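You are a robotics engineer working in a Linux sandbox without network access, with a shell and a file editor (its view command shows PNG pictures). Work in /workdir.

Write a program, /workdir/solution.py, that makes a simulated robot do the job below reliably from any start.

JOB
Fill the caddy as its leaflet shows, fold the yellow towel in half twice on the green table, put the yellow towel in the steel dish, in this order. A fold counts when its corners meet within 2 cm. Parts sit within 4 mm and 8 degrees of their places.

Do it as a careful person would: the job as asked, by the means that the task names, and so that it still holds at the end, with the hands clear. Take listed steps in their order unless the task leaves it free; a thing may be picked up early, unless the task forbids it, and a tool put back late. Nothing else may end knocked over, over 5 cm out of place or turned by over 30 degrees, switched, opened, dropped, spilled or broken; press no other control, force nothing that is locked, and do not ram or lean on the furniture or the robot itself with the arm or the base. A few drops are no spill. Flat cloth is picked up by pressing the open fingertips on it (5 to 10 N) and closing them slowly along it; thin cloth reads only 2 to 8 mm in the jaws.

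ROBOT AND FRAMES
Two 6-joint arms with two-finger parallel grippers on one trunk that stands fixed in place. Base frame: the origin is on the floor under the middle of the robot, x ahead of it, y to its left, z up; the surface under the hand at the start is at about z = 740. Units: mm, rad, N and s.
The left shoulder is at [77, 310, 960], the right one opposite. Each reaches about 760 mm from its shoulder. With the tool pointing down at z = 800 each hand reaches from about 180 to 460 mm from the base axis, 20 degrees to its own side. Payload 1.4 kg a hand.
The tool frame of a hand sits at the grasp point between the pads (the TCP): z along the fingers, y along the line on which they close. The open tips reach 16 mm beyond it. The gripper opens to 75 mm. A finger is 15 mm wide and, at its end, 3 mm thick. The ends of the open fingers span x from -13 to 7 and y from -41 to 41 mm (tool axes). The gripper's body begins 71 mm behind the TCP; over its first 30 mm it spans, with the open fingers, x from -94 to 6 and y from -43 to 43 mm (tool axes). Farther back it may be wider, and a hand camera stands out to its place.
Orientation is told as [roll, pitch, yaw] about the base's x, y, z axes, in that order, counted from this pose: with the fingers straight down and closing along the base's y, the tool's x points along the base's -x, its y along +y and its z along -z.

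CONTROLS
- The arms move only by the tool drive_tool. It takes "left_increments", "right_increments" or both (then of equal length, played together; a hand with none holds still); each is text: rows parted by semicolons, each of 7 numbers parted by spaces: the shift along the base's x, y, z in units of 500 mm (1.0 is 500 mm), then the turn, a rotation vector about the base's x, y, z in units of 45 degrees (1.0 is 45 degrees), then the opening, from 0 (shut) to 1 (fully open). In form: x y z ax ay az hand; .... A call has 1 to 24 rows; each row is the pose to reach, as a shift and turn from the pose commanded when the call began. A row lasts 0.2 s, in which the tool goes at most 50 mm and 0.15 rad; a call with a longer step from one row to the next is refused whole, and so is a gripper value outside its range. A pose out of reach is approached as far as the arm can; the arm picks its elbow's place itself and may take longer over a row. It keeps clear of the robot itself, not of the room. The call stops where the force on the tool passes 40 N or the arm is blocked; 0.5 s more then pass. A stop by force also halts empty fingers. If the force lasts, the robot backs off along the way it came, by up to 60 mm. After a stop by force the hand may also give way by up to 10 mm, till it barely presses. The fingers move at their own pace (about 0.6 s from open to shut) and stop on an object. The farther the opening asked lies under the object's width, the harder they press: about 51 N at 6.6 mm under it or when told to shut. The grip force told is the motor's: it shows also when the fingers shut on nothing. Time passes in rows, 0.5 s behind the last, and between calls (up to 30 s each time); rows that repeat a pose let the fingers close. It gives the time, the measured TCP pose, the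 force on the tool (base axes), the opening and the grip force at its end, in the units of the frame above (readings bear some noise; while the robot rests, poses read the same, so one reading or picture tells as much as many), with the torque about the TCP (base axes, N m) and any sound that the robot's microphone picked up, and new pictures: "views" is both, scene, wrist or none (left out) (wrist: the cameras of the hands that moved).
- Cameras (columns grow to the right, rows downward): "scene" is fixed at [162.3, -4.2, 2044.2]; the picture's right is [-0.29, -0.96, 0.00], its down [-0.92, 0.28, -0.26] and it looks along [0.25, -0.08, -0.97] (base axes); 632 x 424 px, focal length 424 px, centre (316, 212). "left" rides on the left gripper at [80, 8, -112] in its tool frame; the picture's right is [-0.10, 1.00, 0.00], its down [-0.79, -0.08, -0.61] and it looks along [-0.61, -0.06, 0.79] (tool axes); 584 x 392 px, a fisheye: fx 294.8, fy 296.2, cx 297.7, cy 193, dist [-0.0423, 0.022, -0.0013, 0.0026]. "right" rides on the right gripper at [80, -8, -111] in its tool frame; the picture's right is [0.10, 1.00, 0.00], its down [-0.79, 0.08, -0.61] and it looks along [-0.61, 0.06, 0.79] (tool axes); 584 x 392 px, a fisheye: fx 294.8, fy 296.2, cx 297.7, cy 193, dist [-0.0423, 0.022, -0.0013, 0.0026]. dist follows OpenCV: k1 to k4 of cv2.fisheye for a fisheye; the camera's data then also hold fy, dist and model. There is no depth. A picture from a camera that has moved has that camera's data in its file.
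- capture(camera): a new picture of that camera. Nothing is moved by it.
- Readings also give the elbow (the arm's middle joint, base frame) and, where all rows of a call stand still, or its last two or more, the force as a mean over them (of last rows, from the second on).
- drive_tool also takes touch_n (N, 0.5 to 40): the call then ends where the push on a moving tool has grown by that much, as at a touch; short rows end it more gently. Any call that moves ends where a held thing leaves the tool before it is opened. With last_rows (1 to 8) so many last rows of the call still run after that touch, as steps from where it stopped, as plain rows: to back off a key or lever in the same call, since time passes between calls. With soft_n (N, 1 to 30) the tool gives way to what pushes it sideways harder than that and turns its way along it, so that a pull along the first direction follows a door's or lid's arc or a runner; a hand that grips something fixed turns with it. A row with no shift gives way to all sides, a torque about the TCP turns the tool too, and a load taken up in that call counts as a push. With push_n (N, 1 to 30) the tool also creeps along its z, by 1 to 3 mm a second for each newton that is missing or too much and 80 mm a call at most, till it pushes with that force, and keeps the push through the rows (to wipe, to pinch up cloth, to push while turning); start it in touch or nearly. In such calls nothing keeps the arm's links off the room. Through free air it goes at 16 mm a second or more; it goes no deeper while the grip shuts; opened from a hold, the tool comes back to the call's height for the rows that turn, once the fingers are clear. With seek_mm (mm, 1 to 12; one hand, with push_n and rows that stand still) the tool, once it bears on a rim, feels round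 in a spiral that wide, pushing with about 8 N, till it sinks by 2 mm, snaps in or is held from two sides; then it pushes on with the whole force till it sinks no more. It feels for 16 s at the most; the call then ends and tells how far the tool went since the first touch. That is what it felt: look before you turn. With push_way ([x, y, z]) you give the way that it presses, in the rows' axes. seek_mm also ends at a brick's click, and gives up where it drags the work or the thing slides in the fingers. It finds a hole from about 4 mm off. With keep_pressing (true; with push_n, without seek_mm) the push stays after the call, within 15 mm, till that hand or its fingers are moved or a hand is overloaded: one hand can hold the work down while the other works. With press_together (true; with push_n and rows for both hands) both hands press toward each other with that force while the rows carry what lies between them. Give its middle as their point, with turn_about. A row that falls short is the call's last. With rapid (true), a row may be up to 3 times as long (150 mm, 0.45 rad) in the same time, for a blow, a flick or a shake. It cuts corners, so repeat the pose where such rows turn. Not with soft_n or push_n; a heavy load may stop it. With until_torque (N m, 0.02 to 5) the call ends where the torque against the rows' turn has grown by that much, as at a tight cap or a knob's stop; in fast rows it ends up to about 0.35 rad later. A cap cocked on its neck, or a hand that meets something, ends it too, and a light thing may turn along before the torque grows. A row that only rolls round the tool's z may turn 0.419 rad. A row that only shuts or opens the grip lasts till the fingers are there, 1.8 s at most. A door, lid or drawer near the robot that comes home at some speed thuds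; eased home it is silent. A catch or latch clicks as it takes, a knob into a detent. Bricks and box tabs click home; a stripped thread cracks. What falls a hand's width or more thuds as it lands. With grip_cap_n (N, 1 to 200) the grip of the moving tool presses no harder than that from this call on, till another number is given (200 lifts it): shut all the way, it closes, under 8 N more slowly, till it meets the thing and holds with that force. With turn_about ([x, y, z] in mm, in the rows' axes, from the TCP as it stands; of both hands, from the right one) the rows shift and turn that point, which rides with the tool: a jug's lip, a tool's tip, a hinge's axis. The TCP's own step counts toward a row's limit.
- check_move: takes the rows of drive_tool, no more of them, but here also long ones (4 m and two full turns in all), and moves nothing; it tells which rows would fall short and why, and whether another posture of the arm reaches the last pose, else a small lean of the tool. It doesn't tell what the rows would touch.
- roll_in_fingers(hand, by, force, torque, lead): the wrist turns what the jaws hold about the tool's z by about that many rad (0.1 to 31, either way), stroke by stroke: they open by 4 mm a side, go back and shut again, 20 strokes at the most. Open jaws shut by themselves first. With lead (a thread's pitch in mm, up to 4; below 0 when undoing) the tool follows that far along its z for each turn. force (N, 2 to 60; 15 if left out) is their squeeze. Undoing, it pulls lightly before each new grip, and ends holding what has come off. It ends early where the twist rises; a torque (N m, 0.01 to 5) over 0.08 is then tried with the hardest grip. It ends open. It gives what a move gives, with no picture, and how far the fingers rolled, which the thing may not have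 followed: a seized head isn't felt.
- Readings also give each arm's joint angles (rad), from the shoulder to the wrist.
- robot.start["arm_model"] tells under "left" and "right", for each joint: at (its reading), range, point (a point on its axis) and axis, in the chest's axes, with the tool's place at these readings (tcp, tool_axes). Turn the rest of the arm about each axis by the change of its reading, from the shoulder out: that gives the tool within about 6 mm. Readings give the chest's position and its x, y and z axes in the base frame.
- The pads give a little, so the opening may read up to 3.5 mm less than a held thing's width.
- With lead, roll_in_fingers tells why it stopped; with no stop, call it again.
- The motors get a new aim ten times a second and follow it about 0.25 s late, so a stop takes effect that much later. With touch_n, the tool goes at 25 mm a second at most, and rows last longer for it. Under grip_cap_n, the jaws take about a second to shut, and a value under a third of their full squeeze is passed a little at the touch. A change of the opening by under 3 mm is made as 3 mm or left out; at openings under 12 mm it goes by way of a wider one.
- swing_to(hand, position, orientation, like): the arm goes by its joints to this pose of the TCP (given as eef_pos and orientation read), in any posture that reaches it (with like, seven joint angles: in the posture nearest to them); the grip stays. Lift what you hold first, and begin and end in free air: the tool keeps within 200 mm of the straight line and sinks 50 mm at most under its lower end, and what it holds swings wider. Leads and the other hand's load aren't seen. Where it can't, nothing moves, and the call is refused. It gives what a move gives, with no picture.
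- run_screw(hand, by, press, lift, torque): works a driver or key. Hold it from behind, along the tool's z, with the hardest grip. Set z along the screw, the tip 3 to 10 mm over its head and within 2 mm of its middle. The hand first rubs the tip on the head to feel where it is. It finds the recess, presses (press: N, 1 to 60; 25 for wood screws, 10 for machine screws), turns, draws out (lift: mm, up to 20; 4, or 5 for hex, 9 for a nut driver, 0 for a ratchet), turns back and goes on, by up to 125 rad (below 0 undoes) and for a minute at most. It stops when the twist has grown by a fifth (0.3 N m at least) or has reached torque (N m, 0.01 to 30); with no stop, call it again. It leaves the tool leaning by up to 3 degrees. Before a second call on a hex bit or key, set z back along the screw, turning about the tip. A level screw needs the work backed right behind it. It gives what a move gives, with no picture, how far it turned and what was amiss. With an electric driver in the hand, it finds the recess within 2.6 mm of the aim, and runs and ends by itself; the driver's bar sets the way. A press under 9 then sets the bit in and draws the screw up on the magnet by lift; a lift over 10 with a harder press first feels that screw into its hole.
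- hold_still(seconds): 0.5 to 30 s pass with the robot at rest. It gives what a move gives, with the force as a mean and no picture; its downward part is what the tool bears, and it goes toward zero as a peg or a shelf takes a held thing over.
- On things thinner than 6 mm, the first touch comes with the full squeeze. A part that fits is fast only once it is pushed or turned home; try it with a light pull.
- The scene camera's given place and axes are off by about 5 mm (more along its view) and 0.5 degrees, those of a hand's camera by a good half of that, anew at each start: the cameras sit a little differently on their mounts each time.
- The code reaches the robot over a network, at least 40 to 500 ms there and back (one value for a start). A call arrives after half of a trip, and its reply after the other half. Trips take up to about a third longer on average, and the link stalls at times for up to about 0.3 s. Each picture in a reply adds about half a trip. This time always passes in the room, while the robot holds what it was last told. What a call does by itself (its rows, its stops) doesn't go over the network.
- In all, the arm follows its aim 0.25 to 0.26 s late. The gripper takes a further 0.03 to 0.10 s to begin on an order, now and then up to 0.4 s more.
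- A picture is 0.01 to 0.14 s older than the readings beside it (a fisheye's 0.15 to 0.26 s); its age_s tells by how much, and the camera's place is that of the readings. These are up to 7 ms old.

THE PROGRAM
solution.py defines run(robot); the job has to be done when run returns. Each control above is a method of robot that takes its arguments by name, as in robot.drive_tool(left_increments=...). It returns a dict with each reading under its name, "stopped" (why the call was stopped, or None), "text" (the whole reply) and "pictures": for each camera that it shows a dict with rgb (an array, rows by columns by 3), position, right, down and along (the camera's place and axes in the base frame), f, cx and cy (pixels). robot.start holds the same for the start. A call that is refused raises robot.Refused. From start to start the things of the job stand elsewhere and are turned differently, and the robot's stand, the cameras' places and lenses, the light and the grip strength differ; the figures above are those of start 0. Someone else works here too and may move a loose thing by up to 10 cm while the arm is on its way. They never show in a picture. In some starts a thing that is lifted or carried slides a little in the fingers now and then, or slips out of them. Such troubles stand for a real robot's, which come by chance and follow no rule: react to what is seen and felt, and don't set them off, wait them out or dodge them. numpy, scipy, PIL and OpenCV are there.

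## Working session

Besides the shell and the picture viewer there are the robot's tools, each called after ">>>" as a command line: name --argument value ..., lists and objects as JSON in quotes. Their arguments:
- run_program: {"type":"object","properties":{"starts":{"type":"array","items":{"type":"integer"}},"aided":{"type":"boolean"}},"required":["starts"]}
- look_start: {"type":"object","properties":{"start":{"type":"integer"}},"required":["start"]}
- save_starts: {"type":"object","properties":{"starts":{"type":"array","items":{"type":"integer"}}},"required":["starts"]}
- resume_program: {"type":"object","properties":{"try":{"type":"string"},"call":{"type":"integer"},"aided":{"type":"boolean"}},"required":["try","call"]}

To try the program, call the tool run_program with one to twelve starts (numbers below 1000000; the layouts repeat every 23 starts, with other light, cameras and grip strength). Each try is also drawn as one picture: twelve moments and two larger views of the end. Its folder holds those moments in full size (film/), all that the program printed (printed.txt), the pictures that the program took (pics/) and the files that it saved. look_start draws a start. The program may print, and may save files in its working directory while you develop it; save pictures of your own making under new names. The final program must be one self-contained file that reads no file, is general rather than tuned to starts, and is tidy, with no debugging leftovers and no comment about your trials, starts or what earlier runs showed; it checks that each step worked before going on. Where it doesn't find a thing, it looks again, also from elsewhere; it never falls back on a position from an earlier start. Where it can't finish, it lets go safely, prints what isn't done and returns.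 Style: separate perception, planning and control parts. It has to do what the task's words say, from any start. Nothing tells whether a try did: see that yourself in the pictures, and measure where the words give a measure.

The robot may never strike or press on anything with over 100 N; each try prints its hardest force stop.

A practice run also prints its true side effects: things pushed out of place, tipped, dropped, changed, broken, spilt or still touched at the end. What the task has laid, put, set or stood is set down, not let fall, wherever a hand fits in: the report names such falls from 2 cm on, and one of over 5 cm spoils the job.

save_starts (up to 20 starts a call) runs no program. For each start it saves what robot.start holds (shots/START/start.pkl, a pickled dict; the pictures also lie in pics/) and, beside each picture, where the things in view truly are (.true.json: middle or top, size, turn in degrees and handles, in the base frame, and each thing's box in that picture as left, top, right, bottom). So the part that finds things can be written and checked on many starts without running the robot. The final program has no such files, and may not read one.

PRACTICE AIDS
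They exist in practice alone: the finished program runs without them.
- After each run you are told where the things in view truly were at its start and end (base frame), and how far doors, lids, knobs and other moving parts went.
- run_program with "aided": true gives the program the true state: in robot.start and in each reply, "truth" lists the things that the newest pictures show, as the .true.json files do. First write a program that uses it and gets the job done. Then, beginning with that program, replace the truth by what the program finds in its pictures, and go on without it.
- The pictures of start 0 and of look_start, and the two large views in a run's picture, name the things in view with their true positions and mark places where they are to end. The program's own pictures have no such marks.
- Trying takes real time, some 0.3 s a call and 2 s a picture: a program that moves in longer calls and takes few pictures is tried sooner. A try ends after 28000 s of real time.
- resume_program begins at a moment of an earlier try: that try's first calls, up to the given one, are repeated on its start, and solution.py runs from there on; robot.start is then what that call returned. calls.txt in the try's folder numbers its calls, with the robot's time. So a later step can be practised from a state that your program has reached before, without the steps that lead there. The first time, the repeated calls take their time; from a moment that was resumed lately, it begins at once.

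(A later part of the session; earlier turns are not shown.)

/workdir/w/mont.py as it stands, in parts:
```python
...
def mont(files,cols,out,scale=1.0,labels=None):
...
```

```bash
cd /workdir; cat > src/a_geom.py <<'E'
import math

import cv2
import numpy as np
from scipy import ndimage, optimize
from scipy.spatial.transform import Rotation

# ======================================================================================
# Geometry
# ======================================================================================
SIDES = ("left", "right")
UP = np.array([0.0, 0.0, 1.0])
FINGERS_DOWN = np.diag([-1.0, 1.0, -1.0])


def unit(v):
    v = np.asarray(v, float)
    return v / max(np.linalg.norm(v), 1e-12)


def wrap(angle):
    return (angle + math.pi) % (2 * math.pi) - math.pi


def skew(v):
    return np.array([[0.0, -v[2], v[1]], [v[2], 0.0, -v[0]], [-v[1], v[0], 0.0]])


def rot(vector):
    """Rotation matrix of a rotation vector."""
    angle = math.sqrt(vector[0] ** 2 + vector[1] ** 2 + vector[2] ** 2)
    if angle < 1e-12:
        return np.eye(3)
    k = skew(np.asarray(vector, float) / angle)
    return np.eye(3) + math.sin(angle) * k + (1 - math.cos(angle)) * (k @ k)


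def rotvec(matrix):
    return cv2.Rodrigues(np.ascontiguousarray(matrix))[0].ravel()


def rot_z(angle):
    return rot((0.0, 0.0, angle))


def heading(angle):
    return np.array([math.cos(angle), math.sin(angle), 0.0])


def bearing(v):
    return math.atan2(v[1], v[0])


def at_height(point, z):
    return np.array([point[0], point[1], z], float)


def hand_axes(yaw, tilt=0.0, lean=0.0):
    """Tool axes: fingers down, camera looking along `yaw`, tips tilted that way and leant to its left."""
    return rot_z(yaw) @ rot((lean, 0.0, 0.0)) @ rot((0.0, -tilt, 0.0)) @ FINGERS_DOWN


class Pose:
    """A rigid placement: position p (mm) and axes R (as columns)."""

    def __init__(self, p, R):
        self.p = np.array(p, float)
        self.R = np.array(R, float)

    def __matmul__(self, other):
        return Pose(self.p + self.R @ other.p, self.R @ other.R)

    def inverse(self):
        return Pose(-self.R.T @ self.p, self.R.T)

    def to_world(self, points):
        return np.asarray(points, float) @ self.R.T + self.p

    def to_local(self, points):
        return (np.asarray(points, float) - self.p) @ self.R

    def shifted(self, shift):
        return Pose(self.p + np.asarray(shift, float), self.R)

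    def nudged(self, twist):
        """Shifted by twist[:3] and turned about its own origin by twist[3:], both in world axes."""
        return Pose(self.p + twist[:3], rot(twist[3:6]) @ self.R)

    def twist_to(self, other):
        return np.concatenate([other.p - self.p, rotvec(other.R @ self.R.T)])

    def toward(self, other, share):
        return self.nudged(self.twist_to(other) * share)


class Kinematics:
    """Forward and inverse kinematics of one arm, built from the robot's own arm model."""

    MOVING = (0, 1, 3, 4, 5, 6)
    SQUARE = np.array([0.0, 0.0, math.pi / 2, math.pi / 2, math.pi / 2, 0.0])

    def __init__(self, model, chest):
        pick = list(self.MOVING)
        self.limits = np.array(model["range"], float)[pick]
        self.zero = np.array(model["at"], float)[pick]
        self.axes = np.array([unit(a) for a in np.array(model["axis"], float)[pick]])
        self.points = np.array(model["point"], float)[pick] + chest
        self.tool = Pose(np.array(model["tcp"]) + chest,
                         Rotation.from_matrix(np.array(model["tool_axes"]).T).as_matrix())
        self.tool, self.points, self.axes = self.chain(self.SQUARE)
        self.axes = np.round(self.axes)
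        self.tool.R = FINGERS_DOWN.copy()
        self.zero = self.SQUARE
        self.base = self.points[0]
        self.upper = (self.points[2] - self.points[1])[[0, 2]]
        self.fore = (self.points[3] - self.points[2])[[0, 2]]
        self.drop = self.points[3][2] - self.points[4][2]
        self.wrist_in_tool = self.tool.to_local(at_height(self.points[5], self.points[4][2]))

    def chain(self, q):
        """The tool's pose, with a point on each joint's axis and that axis."""
        R, p = np.eye(3), np.zeros(3)
        points, axes = [], []
        for axis, point, turn in zip(self.axes, self.points, np.asarray(q) - self.zero):
            points.append(R @ point + p)
            axes.append(R @ axis)
            step = rot(axis * turn)
            p = p + R @ (point - step @ point)
            R = R @ step
        return Pose(R @ self.tool.p + p, R @ self.tool.R), np.array(points), np.array(axes)

    def forward(self, q):
        return self.chain(q)[0]

    def inverse(self, pose):
        """Elbow-up joint angles and their least margin to any limit (negative: out of reach)."""
        wrist = pose.to_world(self.wrist_in_tool)
        azimuth = bearing(wrist - self.base)
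        R = rot_z(-azimuth) @ pose.R
        z = R[:, 2]
        side = math.asin(min(1.0, max(-1.0, z[1])))
        pitch = math.atan2(-z[0], -z[2])
        rest = (rot((0.0, pitch, 0.0)) @ rot((side, 0.0, 0.0))).T @ R @ FINGERS_DOWN.T
        roll = math.atan2(rest[1, 0], rest[0, 0])
        out = math.hypot(*(wrist - self.base)[:2]) - (self.points[1][0] - self.base[0])
        u = out + self.drop * math.sin(pitch)
        v = wrist[2] - self.points[1][2] + self.drop * math.cos(pitch)
        a, b, c = math.hypot(*self.upper), math.hypot(*self.fore), math.hypot(u, v)
        stretch = (a + b - 6.0 - c) / 60.0
        c = min(max(c, abs(a - b) + 1.0), a + b - 1e-6)
        inner = math.acos((a * a + c * c - b * b) / (2 * a * c))
        bend = math.pi - math.acos((a * a + b * b - c * c) / (2 * a * b))
        shoulder = math.atan2(u, v) - inner - math.atan2(*self.upper)
        elbow = bend - (math.atan2(*self.fore) - math.atan2(*self.upper))
        q = self.SQUARE + np.array([azimuth * self.axes[0][2], shoulder, elbow, pitch - shoulder - elbow,
                                    side * self.axes[4][0], roll * self.axes[5][2]])
        return q, min(stretch, float(np.min(q - self.limits[:, 0])), float(np.min(self.limits[:, 1] - q)))

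    def margin(self, pose):
        return self.inverse(pose)[1]

    def azimuth(self, point):
        return bearing(np.asarray(point)[:2] - self.base[:2])


class Camera:
    """A pinhole or fisheye camera; the axes of its pose are the picture's right, down and along."""

    def __init__(self, picture, pose=None):
        self.picture = picture
        axes = np.array([picture["right"], picture["down"], picture["along"]], float).T
        self.pose = pose or Pose(picture["position"], Rotation.from_matrix(axes).as_matrix())
        self.focal = np.array([picture["f"], picture.get("fy", picture["f"])], float)
        self.centre = np.array([picture["cx"], picture["cy"]], float)
        self.dist = np.array(picture["dist"], float) if picture.get("model") == "fisheye" else None
        self.height, self.width = picture["rgb"].shape[:2]

    def at(self, pose):
        return Camera(self.picture, pose)

    def _bend(self, theta):
        t2, k = theta * theta, self.dist
        return theta * (1 + t2 * (k[0] + t2 * (k[1] + t2 * (k[2] + t2 * k[3]))))

    def project_local(self, local):
        if self.dist is None:
            return local[..., :2] / np.maximum(local[..., 2:], 1e-6) * self.focal + self.centre
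        across = np.maximum(np.hypot(local[..., 0], local[..., 1]), 1e-9)
        scale = self._bend(np.minimum(np.arctan2(across, local[..., 2]), 1.6)) / across
        return local[..., :2] * scale[..., None] * self.focal + self.centre

    def project(self, points):
        return self.project_local(self.pose.to_local(points))

    def local_rays(self, pixels):
        flat = (np.asarray(pixels, float) - self.centre) / self.focal
        size = np.maximum(np.linalg.norm(flat, axis=-1), 1e-9)
        if self.dist is None:
            theta = np.arctan(size)
        else:
            table = np.linspace(0.0, 1.6, 800)
            theta = np.interp(size, self._bend(table), table)
        return np.concatenate([flat * (np.sin(theta) / size)[..., None], np.cos(theta)[..., None]], axis=-1)

    def rays(self, pixels):
        return self.local_rays(pixels) @ self.pose.R.T

    def on_plane(self, pixels, z):
        rays = self.rays(pixels)
        reach = (z - self.pose.p[2]) / np.minimum(rays[..., 2], -1e-3)
        return self.pose.p + rays * reach[..., None]
E
cat > w/t1.py <<'E'
import sys,pickle; sys.path.insert(0,'/workdir/src')
from a_geom import *
np.set_printoptions(precision=3,suppress=True,linewidth=160)
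st=pickle.load(open('/workdir/shots/0/start.pkl','rb'))
rng=np.random.default_rng(0)
for s in SIDES:
    K=Kinematics(st['arm_model'][s],np.array(st['chest position']))
    print(K.upper,K.fore,K.drop,K.wrist_in_tool,K.points)
    for i in range(4):
        q=np.array([0,0.5,1.5,0.8,1.57,0])+rng.uniform(-.6,.6,6)
        print(q-K.inverse(K.forward(q))[0])
K=Kinematics(st['arm_model']['left'],np.array(st['chest position']))
for z in [750,770,800,850,900,960,1020,1100]:
    o=[]
    for tilt in [-30,-15,0,15,30,45,60]:
        ok=[r for r in range(0,800,5) if K.margin(Pose([60+r,300,z],hand_axes(0,math.radians(tilt))))>0.03]
        o.append((tilt,min(ok),max(ok)) if ok else None)
    print(z,o)
E
python3 w/t1.py
```

```text
[ -0.065 264.027] [245.098  59.964] 74.01465398919663 [ -44.039    0.047 -166.287] [[  60.1    300.1    919.1  ]
 [  80.114  300.064  960.   ]
 [  80.05   300.065 1224.027]
 [ 325.147  300.046 1283.991]
 [ 364.605  300.079 1209.977]
 [ 325.091  300.09  1174.687]]
[-0.  0. -0.  0. -0.  0.]
[-0.  0. -0.  0.  0. -0.]
[-0.  0. -0.  0. -0. -0.]
[-0.     0.    -0.001  0.    -0.    -0.   ]
[ -0.016 264.032] [245.045  59.983] 74.00783784123473 [ -44.067   -0.023 -166.277] [[  60.1   -299.9    919.1  ]
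 [  80.081 -299.833  960.   ]
 [  80.065 -299.893 1224.032]
 [ 325.11  -299.877 1284.014]
 [ 364.61  -299.941 1210.006]
 [ 325.114 -299.94  1174.713]]
[ 0. -0.  0.  0. -0.  0.]
[ 0. -0.  0. -0.  0.  0.]
[ 0. -0.  0.  0. -0.  0.]
[ 0. -0.  0. -0.  0.  0.]
750 [(-30, 0, 355), (-15, 10, 420), (0, 65, 480), (15, 130, 545), (30, 195, 610), (45, 255, 665), (60, 330, 710)]
770 [(-30, 0, 345), (-15, 5, 420), (0, 55, 480), (15, 120, 545), (30, 190, 605), (45, 255, 665), (60, 310, 710)]
800 [(-30, 0, 335), (-15, 0, 415), (0, 25, 475), (15, 80, 540), (30, 165, 605), (45, 245, 665), (60, 300, 710)]
850 [(-30, 0, 305), (-15, 0, 395), (0, 0, 465), (15, 10, 530), (30, 70, 595), (45, 140, 655), (60, 285, 710)]
900 [(-30, 0, 255), (-15, 0, 355), (0, 0, 450), (15, 20, 510), (30, 50, 580), (45, 120, 645), (60, 185, 705)]
960 [None, (-15, 65, 270), (0, 50, 400), (15, 45, 485), (30, 50, 555), (45, 90, 625), (60, 155, 685)]
1020 [None, None, (0, 165, 285), (15, 95, 440), (30, 65, 515), (45, 90, 595), (60, 125, 665)]
1100 [None, None, None, None, (30, 135, 450), (45, 90, 535), (60, 125, 615)]
```

```bash
cd /workdir; cat > src/dev.py <<'E'
"""Development-only helpers (recording)."""
import pickle, cv2, numpy as np, time
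class Recorder:
    def __init__(self, robot):
        self._r = robot; self.Refused = robot.Refused; self.start = robot.start; self.n = 0
        self.f = open('log.pkl', 'wb'); self._save('start', {}, robot.start); self.last = robot.start; self.truth = {}
        self._truth(robot.start)
    def _truth(self, r):
        t = r.get('truth')
        if t:
            for th in (t['things'] if isinstance(t, dict) else t):
                self.truth[th['name']] = dict(th, call=self.n)
    def _save(self, name, kw, r):
        r = dict(r); r['pictures'] = {c: dict(p, rgb=cv2.imencode('.png', p['rgb'])[1]) for c, p in r.get('pictures', {}).items()}
        pickle.dump((self.n, name, kw, r), self.f); self.f.flush()
    def __getattr__(self, name):
        fn = getattr(self._r, name)
        def call(**kw):
            self.n += 1
            r = fn(**kw); self._save(name, kw, r); self._truth(r); self.last = r
            return r
        return call
def load(path, decode=True):
    out = []
    with open(path, 'rb') as f:
        while True:
            try: n, name, kw, r = pickle.load(f)
            except (EOFError, pickle.UnpicklingError): break
            if decode:
                for p in r['pictures'].values(): p['rgb'] = cv2.imdecode(p['rgb'], 1)
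            out.append((n, name, kw, r))
    return out
E
cat > src/m0.py <<'E'
from a_geom import *
class Arm:
    def __init__(self, side, start):
        self.side=side; self.kin=Kinematics(start['arm_model'][side],np.array(start['chest position']))
        self.read(start); self.aim=self.pose; self.opening=1.0
    def read(self,r):
        s=self.side
        self.pose=Pose(r[s+'_eef_pos'],Rotation.from_euler('xyz',r[s+'_orientation']).as_matrix()@FINGERS_DOWN)
        self.q=np.array(r[s+'_joint angles'])[list(Kinematics.MOVING)]
        self.force=np.array(r[s+'_wrist_force']); self.width=r[s+'_grip_width']
class Motion:
    def __init__(self,robot):
        self.robot=robot; self.arms={s:Arm(s,robot.start) for s in SIDES}
    def take(self,r):
        for a in self.arms.values(): a.read(r)
        return r
    def drive(self,paths,openings=None,**opt):
        openings=openings or {}
        n=max(len(p) for p in paths.values())
        views=opt.pop('views','none')
        for k in range(0,n,24):
            kw={}
            for s,p in paths.items():
                a=self.arms[s]; rows=[]
                for i in range(k,min(n,k+24)):
                    P=p[min(i,len(p)-1)]; t=a.aim.twist_to(P)
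                    g=openings.get(s,a.opening); g=g[min(i,len(g)-1)] if hasattr(g,'__len__') else g
                    rows.append(' '.join(f'{v:.5f}' for v in list(t[:3]/500)+list(t[3:]/(math.pi/4))+[g]))
                kw[s+'_increments']='; '.join(rows); a.aim=P; a.opening=g
            r=self.take(self.robot.drive_tool(views=views if k+24>=n else 'none',**kw,**opt))
            if r['stopped'] or 'out of reach' in r['text']:
                print('STOP',r['stopped'],[l for l in r['text'].split('\n') if 'reach' in l])
                for s in paths: self.arms[s].aim=self.arms[s].pose
                break
        return r
    def line(self,a,b,step=40,turn=0.12):
        t=a.twist_to(b); n=max(1,math.ceil(max(np.linalg.norm(t[:3])/step,np.linalg.norm(t[3:])/turn)))
        return [a.toward(b,(i+1)/n) for i in range(n)]
    def go(self,goals,step=40,turn=0.12,rest=0,**opt):
        paths={}
        for s,g in goals.items():
            cur=self.arms[s].aim; p=[]
            for w in (g if isinstance(g,list) else [g]):
                p+=self.line(cur,w,step,turn); cur=w
            paths[s]=p+[cur]*rest
        return self.drive(paths,**opt)
E
cat > solution.py <<'E'
import sys; sys.path.insert(0,'/workdir/src')
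from m0 import *
import dev
def run(robot):
    robot=dev.Recorder(robot); M=Motion(robot)
    print(type(robot.start['truth']), str(robot.start['truth'])[:200])
    cad=np.array(robot.truth['wooden caddy']['centre']); rng=np.random.default_rng(int(cad[0]))
    park={'left':Pose([250,520,950],hand_axes(0.3,0.1)),'right':Pose([270,-480,950],hand_axes(-0.3,0.1))}
    for s in SIDES:
        o='right' if s=='left' else 'left'
        M.go({o:park[o]})
        A=M.arms[s]; n=0
        while n<16:
            p=np.array([rng.uniform(200,520),cad[1]+rng.uniform(-350,220),rng.uniform(870,970)])
            if s=='right' and n%2: p[1]=rng.uniform(-450,-100)
            yaw=A.kin.azimuth(p)+rng.uniform(-1,1)*(1.3 if n%3 else 0.3)
            P=Pose(p,hand_axes(yaw,rng.uniform(-0.15,0.6),rng.uniform(-0.15,0.15)))
            if min(A.kin.margin(x) for x in M.line(A.aim,P))<0.05: continue
            if np.linalg.norm((P.p-park[o].p)[:2])<300: continue
            cam=P.to_world([80,0,-111]); look=P.R@np.array([-0.61,0,0.79]); d=unit(cad-cam)
            if cam[0]<160: continue
            dl=P.R.T@d
            if look@d<0.55 or (dl[0]<-0.55 and abs(dl[1])<0.55): continue
            r=M.go({s:P},rest=2,views='wrist'); n+=1
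            print(s,np.round(A.aim.twist_to(A.pose)*[1,1,1,57,57,57],1),A.force)
E
```

```text
(no output)
```

>>> run_program --starts '[0,3,7]' --aided true

```text
start 0: the program ran to its end; ended at 97 s after 34 calls; force stops 0; side effects: none; picture: runs/004_start0/film.png
truly, at the start (base frame, mm): wooden caddy middle [334.0, 148.0, 752.0], turned -96.0 degrees; lather bowl middle [417.0, 372.0, 761.0], turned -16.0 degrees; lather brush middle [556.0, 194.0, 785.0], turned 5.0 degrees; wax stick middle [612.0, -77.0, 768.0], turned -128.0 degrees; aftershave flask middle [515.0, 263.0, 785.0], turned 12.0 degrees; talc shaker middle [639.0, 294.0, 777.0], turned -107.0 degrees; beard oil middle [645.0, 29.0, 772.0], turned 129.0 degrees; soap cake middle [424.0, -49.0, 753.0], turned 31.0 degrees; bowl lid middle [453.0, 175.0, 753.0], turned -81.0 degrees; yellow towel middle [457.0, -196.0, 761.0], its own corners [[446.0, -113.0, 746.0], [368.0, -255.0, 748.0], [489.0, -355.0, 743.0], [538.0, -161.0, 743.0]], 32% lying open; green table top [610.0, -150.0, 740.0], turned -90.0 degrees; steel dish top [445.0, -535.0, 744.0], turned -90.0 degrees
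truly, at the end (base frame, mm): wooden caddy middle [334.0, 148.0, 752.0], turned -96.0 degrees; lather bowl middle [417.0, 372.0, 761.0], turned -16.0 degrees; lather brush middle [556.0, 194.0, 785.0], turned 5.0 degrees; wax stick middle [612.0, -77.0, 768.0], turned -128.0 degrees; aftershave flask middle [515.0, 263.0, 785.0], turned 12.0 degrees; talc shaker middle [639.0, 294.0, 777.0], turned -107.0 degrees; beard oil middle [645.0, 29.0, 772.0], turned 129.0 degrees; soap cake middle [424.0, -49.0, 753.0], turned 31.0 degrees; bowl lid middle [453.0, 175.0, 753.0], turned -81.0 degrees; yellow towel middle [457.0, -196.0, 761.0], its own corners [[446.0, -113.0, 746.0], [368.0, -255.0, 748.0], [489.0, -355.0, 743.0], [538.0, -161.0, 743.0]], 32% lying open; green table top [610.0, -150.0, 740.0], turned -90.0 degrees; steel dish top [445.0, -535.0, 744.0], turned -90.0 degrees; caddy leaflet middle [818.0, 106.0, 873.0], turned -96.0 degrees; label feeder middle [491.0, 830.0, 777.0], turned -90.0 degrees; steel dish middle [445.0, -535.0, 755.0], turned -90.0 degrees
<class 'list'> [{'name': 'wooden caddy', 'centre': [334.0, 148.0, 752.0], 'size': [220.0, 112.0, 24.0], 'yaw': -96.0, 'tilt': 0, 'foot_top_z': [740.0, 764.0]}, {'name': 'lather bowl', 'centre': [417.0, 372.0, 761.0]
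left [ 0.8 -1.   0.3 -0.1 -0.3  0.3] [-0.5 -0.7  0.3]
left [ 1.4 -2.4  0.9 -0.1  0.  -0.6] [ 0.2 -0.1 -0.6]
left [-0.1  0.4  0.8  0.2 -0.3  0.2] [-2.5  0.2 -0.3]
left [-0.3 -0.8  0.7 -0.4 -0.4 -0.3] [-1.2  1.6 -0.7]
left [ 0.9  0.5 -1.3 -0.1  0.3 -0.4] [ 0.6 -1.1  0.1]
left [-0.9  1.3 -2.2  0.5  0.1  0.3] [ 0.3 -0.8  0. ]
left [-0.   1.4 -1.5  0.3 -0.2 -0.1] [-1.1 -0.6  0.1]
left [-0.5  0.4  0.4 -0.5  0.  -0.2] [-1.4  0.8 -0.8]
left [-0.2  1.1 -0.9  0.4  0.3  0.1] [ 1.6 -1.   0.1]
left [ 0.5  0.6 -0.8  0.2 -0.2 -0.3] [-0.4  0.5 -0.6]
left [-1.3 -1.9 -1.1  0.   0.3 -0.3] [-0.1 -0.8  0.2]
left [ 0.8  0.3  0.8 -0.1 -0.2 -0.1] [-1.4 -0.4 -0.2]
left [-0.8  0.7  0.5 -0.2  0.2 -0.1] [0.1 0.  0.3]
left [-0.5 -0.2  0.9 -0.1 -0.  -0.3] [-0.5  0.5 -0.1]
left [-3.6  0.6 -0.8  0.4  0.1  0.1] [ 0.8 -0.3 -0.4]
left [-0.9 -1.2  0.3  0.4 -0.2 -0.2] [-1.   0.  -0.1]
right [-2.  -1.2  0.8 -0.   0.1  0. ] [-0.5 -1.3 -0.4]
right [-2.7  1.   2.1 -0.4  0.1 -0.3] [-0.7  0.5 -0.7]
right [-1.9 -2.4  3.9  0.4  0.  -0.2] [-1.8 -0.8 -0.3]
right [-0.2  0.3  0.1  0.1  0.1  0.1] [1.  1.  0.4]
right [-1.2 -2.9  1.3 -0.3  0.2  0.1] [-1.  -0.8 -0.4]
right [-0.8  0.4 -1.8 -0.2 -0.1 -0.5] [-0.4  0.3  0.4]
right [-1.2 -1.6 -1.1 -0.1  0.3 -0.1] [-0.1 -0.9 -1.3]
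right [-0.5  1.5 -1.7  0.1 -0.4 -0.4] [-1.8  0.1 -0.1]
right [-1.8 -2.7 -0.9 -0.1  0.1  0.2] [-1.  -2.1 -0.1]
right [-0.  -1.  -1.   0.1  0.1 -0.2] [ 0.4  0.  -0.5]
right [-0.8 -0.8  1.5  0.2  0.  -0.3] [ 0.5  0.3 -0.2]
right [-2.4  0.9  0.6 -0.   0.1 -0.2] [-1.4  0.7  0.5]
right [-0.1 -2.1  1.   0.3  0.   0.1] [3.  3.6 1.3]
right [ 0.4 -1.   0.7 -0.  -0.2 -0. ] [ 0.5  0.6 -0.1]
right [-2.2 -0.9 -0.   0.3  0.2  0.1] [-0.1  0.1 -0.2]
right [-1.5 -2.   2.2 -0.3 -0.2  0.1] [-2.2 -0.5 -0.2]

start 3: the program ran to its end; ended at 111 s after 34 calls; force stops 0; side effects: none; picture: runs/004_start3/film.png
truly, at the start (base frame, mm): wooden caddy middle [233.0, 109.0, 752.0], turned -90.0 degrees; lather bowl middle [262.0, 285.0, 761.0], turned -96.0 degrees; lather brush middle [420.0, -13.0, 785.0], turned -178.0 degrees; wax stick middle [363.0, 171.0, 768.0], turned -72.0 degrees; aftershave flask middle [261.0, -168.0, 785.0], turned -63.0 degrees; talc shaker middle [354.0, 11.0, 777.0], turned 35.0 degrees; beard oil middle [338.0, -89.0, 772.0], turned -40.0 degrees; soap cake middle [419.0, 153.0, 753.0], turned -83.0 degrees; bowl lid middle [449.0, 227.0, 753.0], turned -175.0 degrees; yellow towel middle [326.0, -301.0, 760.0], its own corners [[341.0, -243.0, 743.0], [231.0, -354.0, 749.0], [346.0, -468.0, 743.0], [418.0, -269.0, 743.0]], 34% lying open; green table top [460.0, -250.0, 740.0], turned -90.0 degrees; steel dish top [295.0, -635.0, 744.0], turned -90.0 degrees; label feeder middle [341.0, 730.0, 777.0], turned -90.0 degrees
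truly, at the end (base frame, mm): wooden caddy middle [233.0, 109.0, 752.0], turned -90.0 degrees; lather bowl middle [262.0, 285.0, 761.0], turned -96.0 degrees; lather brush middle [420.0, -13.0, 785.0], turned -178.0 degrees; wax stick middle [363.0, 171.0, 768.0], turned -72.0 degrees; aftershave flask middle [261.0, -168.0, 785.0], turned -63.0 degrees; talc shaker middle [354.0, 11.0, 777.0], turned 35.0 degrees; beard oil middle [338.0, -89.0, 772.0], turned -40.0 degrees; soap cake middle [419.0, 153.0, 753.0], turned -83.0 degrees; bowl lid middle [449.0, 227.0, 753.0], turned -175.0 degrees; yellow towel middle [326.0, -301.0, 760.0], its own corners [[341.0, -243.0, 743.0], [231.0, -354.0, 749.0], [346.0, -468.0, 743.0], [418.0, -269.0, 743.0]], 34% lying open; green table top [460.0, -250.0, 740.0], turned -90.0 degrees; steel dish top [295.0, -635.0, 744.0], turned -90.0 degrees; label feeder middle [341.0, 730.0, 777.0], turned -90.0 degrees; mailer right inner wall middle [246.0, 863.0, 741.0], turned to -0.0 degrees (shut 90.0, open 0.0); mailer right wall top middle [246.0, 898.0, 741.0], turned to -0.0 degrees (shut 90.0, open 0.0); caddy leaflet middle [690.0, 87.0, 873.0], turned -89.0 degrees
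truly, parts that move: mailer right inner wall turns from 90 (shut) to 0 (open) degrees: -0 at the start, -0 to -0 on the way, -0 at the end; mailer right wall top turns from 90 (shut) to 0 (open) degrees: -0 at the start, -0 to -0 on the way, -0 at the end
<class 'list'> [{'name': 'wooden caddy', 'centre': [233.0, 109.0, 752.0], 'size': [220.0, 112.0, 24.0], 'yaw': -90.0, 'tilt': 0, 'foot_top_z': [740.0, 764.0]}, {'name': 'lather bowl', 'centre': [262.0, 285.0, 761.0]
left [-2.6  1.4 -0.5 -0.   0.1 -0. ] [-1.7  0.5 -0.5]
left [-0.   0.6  1.4  0.3  0.  -0.4] [ 0.8 -0.6  0.5]
left [-1.8  0.1 -0.1  0.   0.1 -0.4] [-1.2  0.4  0.4]
left [ 0.5 -1.7  1.6 -0.1 -0.3  0. ] [ 1.7 -0.4  0.7]
left [-3.  -0.5 -0.2  0.3  0.2  0.2] [-1.  -0.1  0.3]
left [ 1.2 -1.3 -0.4 -0.2 -0.2 -0.4] [ 0.4  0.8 -1. ]
left [-1.7 -0.9  1.7 -0.5 -0.1  0.1] [ 2.4 -4.4  2.4]
left [-0.4 -0.3 -0.5  0.4  0.3 -0.5] [ 0.7 -0.3  1.1]
left [-1.1 -1.9  1.  -0.2 -0.1  0.1] [-2.1  0.3 -0.6]
left [ 0.1 -0.  -1.8  0.2  0.2 -0.2] [ 1.4  0.3 -0.4]
left [ 0.1  0.2 -0.1  0.3 -0.1  0.3] [-2.6 -1.2 -0.4]
left [-1.1  2.   0.   0.3 -0.1  0.4] [-0.8  1.1  0.2]
left [ 2.2 -1.5  0.9 -0.2 -0.3 -0.4] [ 0.1 -0.2  0. ]
left [-0.   1.2  0.   0.4 -0.   0.6] [-0.8  1.1  0.4]
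left [-1.  -0.2  0.4 -0.2 -0.1  0. ] [-0.5  0.8 -1.4]
left [ 2.  -1.1  1.6  0.2 -0.3  0.3] [ 1.1 -0.4  0.1]
right [ 1.   0.7  1.3  0.3 -0.1 -0.2] [ 0.5 -0.4  1. ]
right [-1.9  2.1  1.   0.2 -0.4 -0.3] [ 0.1 -0.1  0.2]
right [-0.8 -3.5 -0.4 -0.4 -0.  -0.2] [-0.2 -1.2 -0.3]
right [-1.4 -0.6  0.1  0.   0.3  0.7] [0.2 1.  1.4]
right [ 0.7 -2.3 -0.3  0.5 -0.  -0.4] [-0.7 -2.9 -1.1]
right [-1.5 -2.4 -0.7 -0.4  0.1 -0.3] [-1.2  0.5  0.3]
right [-2.  -0.5 -0.9  0.3 -0.2  0.4] [-1.3 -1.2 -0.6]
right [-0.8  1.6 -0.   0.1 -0.1  0.4] [3.4 2.3 1.6]
right [-0.7 -1.1  2.  -0.3  0.2 -0.4] [-1.4 -0.7 -0.8]
right [ 1.5  2.4  0.3  0.  -0.1  0.3] [0.3 1.1 0.5]
right [-0.2 -0.5 -1.6 -0.2  0.2 -0.5] [-1.2 -0.5 -0.6]
right [ 1.5  0.3  1.8  0.1 -0.1  0.2] [0.  0.3 0.4]
right [ 0.9 -1.4  2.8 -0.1 -0.4 -0.6] [-4.8 -7.  -3. ]
right [-0.9 -1.  -0.5 -0.5 -0.1 -0.1] [-0.5  0.2 -0.4]
right [ 0.3 -1.6  1.6  0.2 -0.2 -0.3] [-1.5 -1.4 -0.1]
right [-0.   0.5  1.5  0.3 -0.3  0.4] [-1.8 -0.7 -1.1]

start 7: the program ran to its end; ended at 92 s after 34 calls; force stops 0; side effects: none; picture: runs/004_start7/film.png
truly, at the start (base frame, mm): wooden caddy middle [307.0, 35.0, 752.0], turned -90.0 degrees; lather bowl middle [335.0, 274.0, 761.0], turned 43.0 degrees; lather brush middle [429.0, 163.0, 785.0], turned -137.0 degrees; wax stick middle [469.0, 109.0, 768.0], turned -162.0 degrees; aftershave flask middle [575.0, 225.0, 785.0], turned 177.0 degrees; talc shaker middle [398.0, -55.0, 777.0], turned -92.0 degrees; beard oil middle [588.0, 72.0, 772.0], turned -117.0 degrees; soap cake middle [506.0, 36.0, 753.0], turned 30.0 degrees; bowl lid middle [454.0, 244.0, 753.0], turned -97.0 degrees; yellow towel middle [458.0, -186.0, 758.0], its own corners [[428.0, -106.0, 752.0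], [362.0, -247.0, 749.0], [490.0, -356.0, 743.0], [533.0, -158.0, 743.0]], 37% lying open; green table top [560.0, -200.0, 740.0], turned -90.0 degrees; steel dish top [395.0, -585.0, 744.0], turned -90.0 degrees; steel dish middle [395.0, -585.0, 755.0], turned -90.0 degrees; label feeder middle [441.0, 780.0, 777.0], turned -90.0 degrees
truly, at the end (base frame, mm): wooden caddy middle [307.0, 35.0, 752.0], turned -90.0 degrees; lather bowl middle [335.0, 274.0, 761.0], turned 43.0 degrees; lather brush middle [429.0, 163.0, 785.0], turned -137.0 degrees; wax stick middle [469.0, 109.0, 768.0], turned -162.0 degrees; aftershave flask middle [575.0, 225.0, 785.0], turned 177.0 degrees; talc shaker middle [398.0, -55.0, 777.0], turned -92.0 degrees; beard oil middle [588.0, 72.0, 772.0], turned -117.0 degrees; soap cake middle [506.0, 36.0, 753.0], turned 30.0 degrees; bowl lid middle [454.0, 244.0, 753.0], turned -97.0 degrees; yellow towel middle [458.0, -186.0, 758.0], its own corners [[428.0, -106.0, 752.0], [362.0, -247.0, 749.0], [490.0, -356.0, 743.0], [533.0, -158.0, 743.0]], 37% lying open; green table top [560.0, -200.0, 740.0], turned -90.0 degrees; steel dish top [395.0, -585.0, 744.0], turned -90.0 degrees; label feeder middle [441.0, 780.0, 777.0], turned -90.0 degrees; steel dish middle [395.0, -585.0, 755.0], turned -90.0 degrees
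<class 'list'> [{'name': 'wooden caddy', 'centre': [307.0, 35.0, 752.0], 'size': [220.0, 112.0, 24.0], 'yaw': -90.0, 'tilt': 0, 'foot_top_z': [740.0, 764.0]}, {'name': 'lather bowl', 'centre': [335.0, 274.0, 761.0],
left [-0.5  1.   0.4 -0.1 -0.5 -0.1] [-2.2  2.  -0.6]
left [-0.6 -0.2 -0.9  0.3  0.1 -0. ] [ 1.6 -1.  -0.3]
left [-0.7 -0.1 -0.1  0.1 -0.2 -0.6] [-1.1  0.9 -1.2]
left [ 0.3 -0.2 -0.4  0.   0.3  0.2] [ 0.9 -0.2 -0.1]
left [ 1.1  0.9  2.   0.1 -0.5 -0. ] [-2.1  0.7 -1.4]
left [-0.2 -0.3 -1.   0.1  0.4  0.2] [ 1.3 -2.5  0.5]
left [-0.6 -1.8 -1.2  0.3  0.  -0.2] [ 0.  -1.1  0.2]
left [-1.2 -0.6 -1.2  0.1  0.1 -0.2] [-0.5 -1.1 -1.4]
left [ 0.   2.2  0.2 -0.1  0.   0.4] [-1.1  2.1 -0.8]
left [ 0.1  1.7  1.5 -0.2  0.2 -0.1] [-1.   2.1 -1.3]
left [ 1.1 -0.4  3.2 -0.5 -0.3 -0.4] [ 0.1 -0.5  0.4]
left [ 1.   0.2  3.  -0.  -0.1 -0.2] [-0.9  1.2 -0.6]
left [ 2.8 -2.6 -0.1 -0.2 -0.1  0.4] [ 1.1 -1.4  1. ]
left [-0.1 -1.6  3.1 -0.  -0.6 -0.2] [0.1 0.  0.4]
left [-1.3 -0.2  0.4  0.1 -0.1  0. ] [-0.6 -0.3  0.1]
left [-0.1  0.3  3.1 -0.4 -0.1 -0.1] [ 4.1 -5.   1.1]
right [ 1.  -1.   1.   0.2  0.1 -0.3] [-1.7 -2.4 -1.2]
right [ 1.5  2.3  0.7  0.1 -0.2  0.2] [0.4 1.4 0.2]
right [-0.7  1.   2.9  0.4  0.   0.2] [-1.3 -3.  -0.3]
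right [ 1.5  1.1 -0.7 -0.2  0.3 -0.3] [3.7 2.1 1.1]
right [ 0.7 -1.2  0.8 -0.2  0.  -0.1] [ 0.1 -0.3 -0.8]
right [-0.1 -0.4 -0.2  0.   0.4 -0.4] [ 0.8 -0.1  0.4]
right [ 1.5 -0.3  2.9  0.1 -0.4  0.2] [-0.3  0.5  0.5]
right [-1.  -0.6 -0.5  0.2  0.3  0.1] [ 1.3 -0.6  0.9]
right [ 1.  -0.8  1.2  0.  -0.2 -0.2] [-0.9 -1.6 -0.5]
right [ 0.3  1.6 -1.1 -0.3  0.1 -0.3] [0.2 1.1 0.5]
right [ 0.4 -2.8  0.8  0.2 -0.1 -0.3] [ 0.1 -0.6 -0.4]
right [-0.6  1.  -0.9  0.3 -0.   0.3] [-1.1 -0.2 -1.7]
right [-0.2  0.9  1.3 -0.  -0.3  0.3] [-3.3 -1.  -1. ]
right [ 0.3  1.4 -2.2  0.3  0.3 -0. ] [0.9 0.9 0. ]
right [-1.4 -0.6 -0.5  0.2  0.3  0.2] [-0.4 -1.3 -0.3]
right [ 0.7  0.5  0.3  0.2  0.2 -0. ] [1.2 0.3 0.3]
```

```bash
cd /workdir; ls runs; cat runs/*start3/printed.txt | cut -c1-200; tail -1 runs/*start3/calls.txt
```

```text
003_start0
004_start0
004_start3
004_start7
<class 'list'> [{'name': 'wooden caddy', 'centre': [233.0, 109.0, 752.0], 'size': [220.0, 112.0, 24.0], 'yaw': -90.0, 'tilt': 0, 'foot_top_z': [740.0, 764.0]}, {'name': 'lather bowl', 'centre': [262.0
left [-2.6  1.4 -0.5 -0.   0.1 -0. ] [-1.7  0.5 -0.5]
left [-0.   0.6  1.4  0.3  0.  -0.4] [ 0.8 -0.6  0.5]
left [-1.8  0.1 -0.1  0.   0.1 -0.4] [-1.2  0.4  0.4]
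left [ 0.5 -1.7  1.6 -0.1 -0.3  0. ] [ 1.7 -0.4  0.7]
left [-3.  -0.5 -0.2  0.3  0.2  0.2] [-1.  -0.1  0.3]
left [ 1.2 -1.3 -0.4 -0.2 -0.2 -0.4] [ 0.4  0.8 -1. ]
left [-1.7 -0.9  1.7 -0.5 -0.1  0.1] [ 2.4 -4.4  2.4]
left [-0.4 -0.3 -0.5  0.4  0.3 -0.5] [ 0.7 -0.3  1.1]
left [-1.1 -1.9  1.  -0.2 -0.1  0.1] [-2.1  0.3 -0.6]
left [ 0.1 -0.  -1.8  0.2  0.2 -0.2] [ 1.4  0.3 -0.4]
left [ 0.1  0.2 -0.1  0.3 -0.1  0.3] [-2.6 -1.2 -0.4]
left [-1.1  2.   0.   0.3 -0.1  0.4] [-0.8  1.1  0.2]
left [ 2.2 -1.5  0.9 -0.2 -0.3 -0.4] [ 0.1 -0.2  0. ]
left [-0.   1.2  0.   0.4 -0.   0.6] [-0.8  1.1  0.4]
left [-1.  -0.2  0.4 -0.2 -0.1  0. ] [-0.5  0.8 -1.4]
left [ 2.  -1.1  1.6  0.2 -0.3  0.3] [ 1.1 -0.4  0.1]
right [ 1.   0.7  1.3  0.3 -0.1 -0.2] [ 0.5 -0.4  1. ]
right [-1.9  2.1  1.   0.2 -0.4 -0.3] [ 0.1 -0.1  0.2]
right [-0.8 -3.5 -0.4 -0.4 -0.  -0.2] [-0.2 -1.2 -0.3]
right [-1.4 -0.6  0.1  0.   0.3  0.7] [0.2 1.  1.4]
right [ 0.7 -2.3 -0.3  0.5 -0.  -0.4] [-0.7 -2.9 -1.1]
right [-1.5 -2.4 -0.7 -0.4  0.1 -0.3] [-1.2  0.5  0.3]
right [-2.  -0.5 -0.9  0.3 -0.2  0.4] [-1.3 -1.2 -0.6]
right [-0.8  1.6 -0.   0.1 -0.1  0.4] [3.4 2.3 1.6]
right [-0.7 -1.1  2.  -0.3  0.2 -0.4] [-1.4 -0.7 -0.8]
right [ 1.5  2.4  0.3  0.  -0.1  0.3] [0.3 1.1 0.5]
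right [-0.2 -0.5 -1.6 -0.2  0.2 -0.5] [-1.2 -0.5 -0.6]
right [ 1.5  0.3  1.8  0.1 -0.1  0.2] [0.  0.3 0.4]
right [ 0.9 -1.4  2.8 -0.1 -0.4 -0.6] [-4.8 -7.  -3. ]
right [-0.9 -1.  -0.5 -0.5 -0.1 -0.1] [-0.5  0.2 -0.4]
right [ 0.3 -1.6  1.6  0.2 -0.2 -0.3] [-1.5 -1.4 -0.1]
right [-0.   0.5  1.5  0.3 -0.3  0.4] [-1.8 -0.7 -1.1]
34 110.4 s drive_tool
```

```bash
cd /workdir; cat > w/t2.py <<'E'
import sys,pickle; sys.path.insert(0,'/workdir/src'); sys.path.insert(0,'/workdir/w')
from a_geom import *; import dev; from mont import mont
L=dev.load('runs/004_start0/log.pkl')
T={t['name']:t for t in L[0][3]['truth']}
c=np.array(T['wooden caddy']['centre']);yaw=math.radians(T['wooden caddy']['yaw'])
C=Pose([c[0],c[1],764],rot_z(yaw))
u,v=np.meshgrid(np.arange(-160,160,.8),np.arange(110,-110,-.8))
P=C.to_world(np.stack([u,v,0*u],-1))
ims=[]
for n,name,kw,r in L[2:12]+L[20:26]:
  for s,p in r['pictures'].items():
    px=Camera(p).project(P).astype(np.float32)
    o=cv2.remap(p['rgb'],px[...,0],px[...,1],cv2.INTER_CUBIC)[...,::-1].copy()
    cv2.rectangle(o,(int(50/.8),int(54/.8)),(int(270/.8),int(166/.8)),(255,0,0),1); ims.append(o)
mont(ims,4,'w/a.png')
E
python3 w/t2.py
```

```text
(no output)
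```

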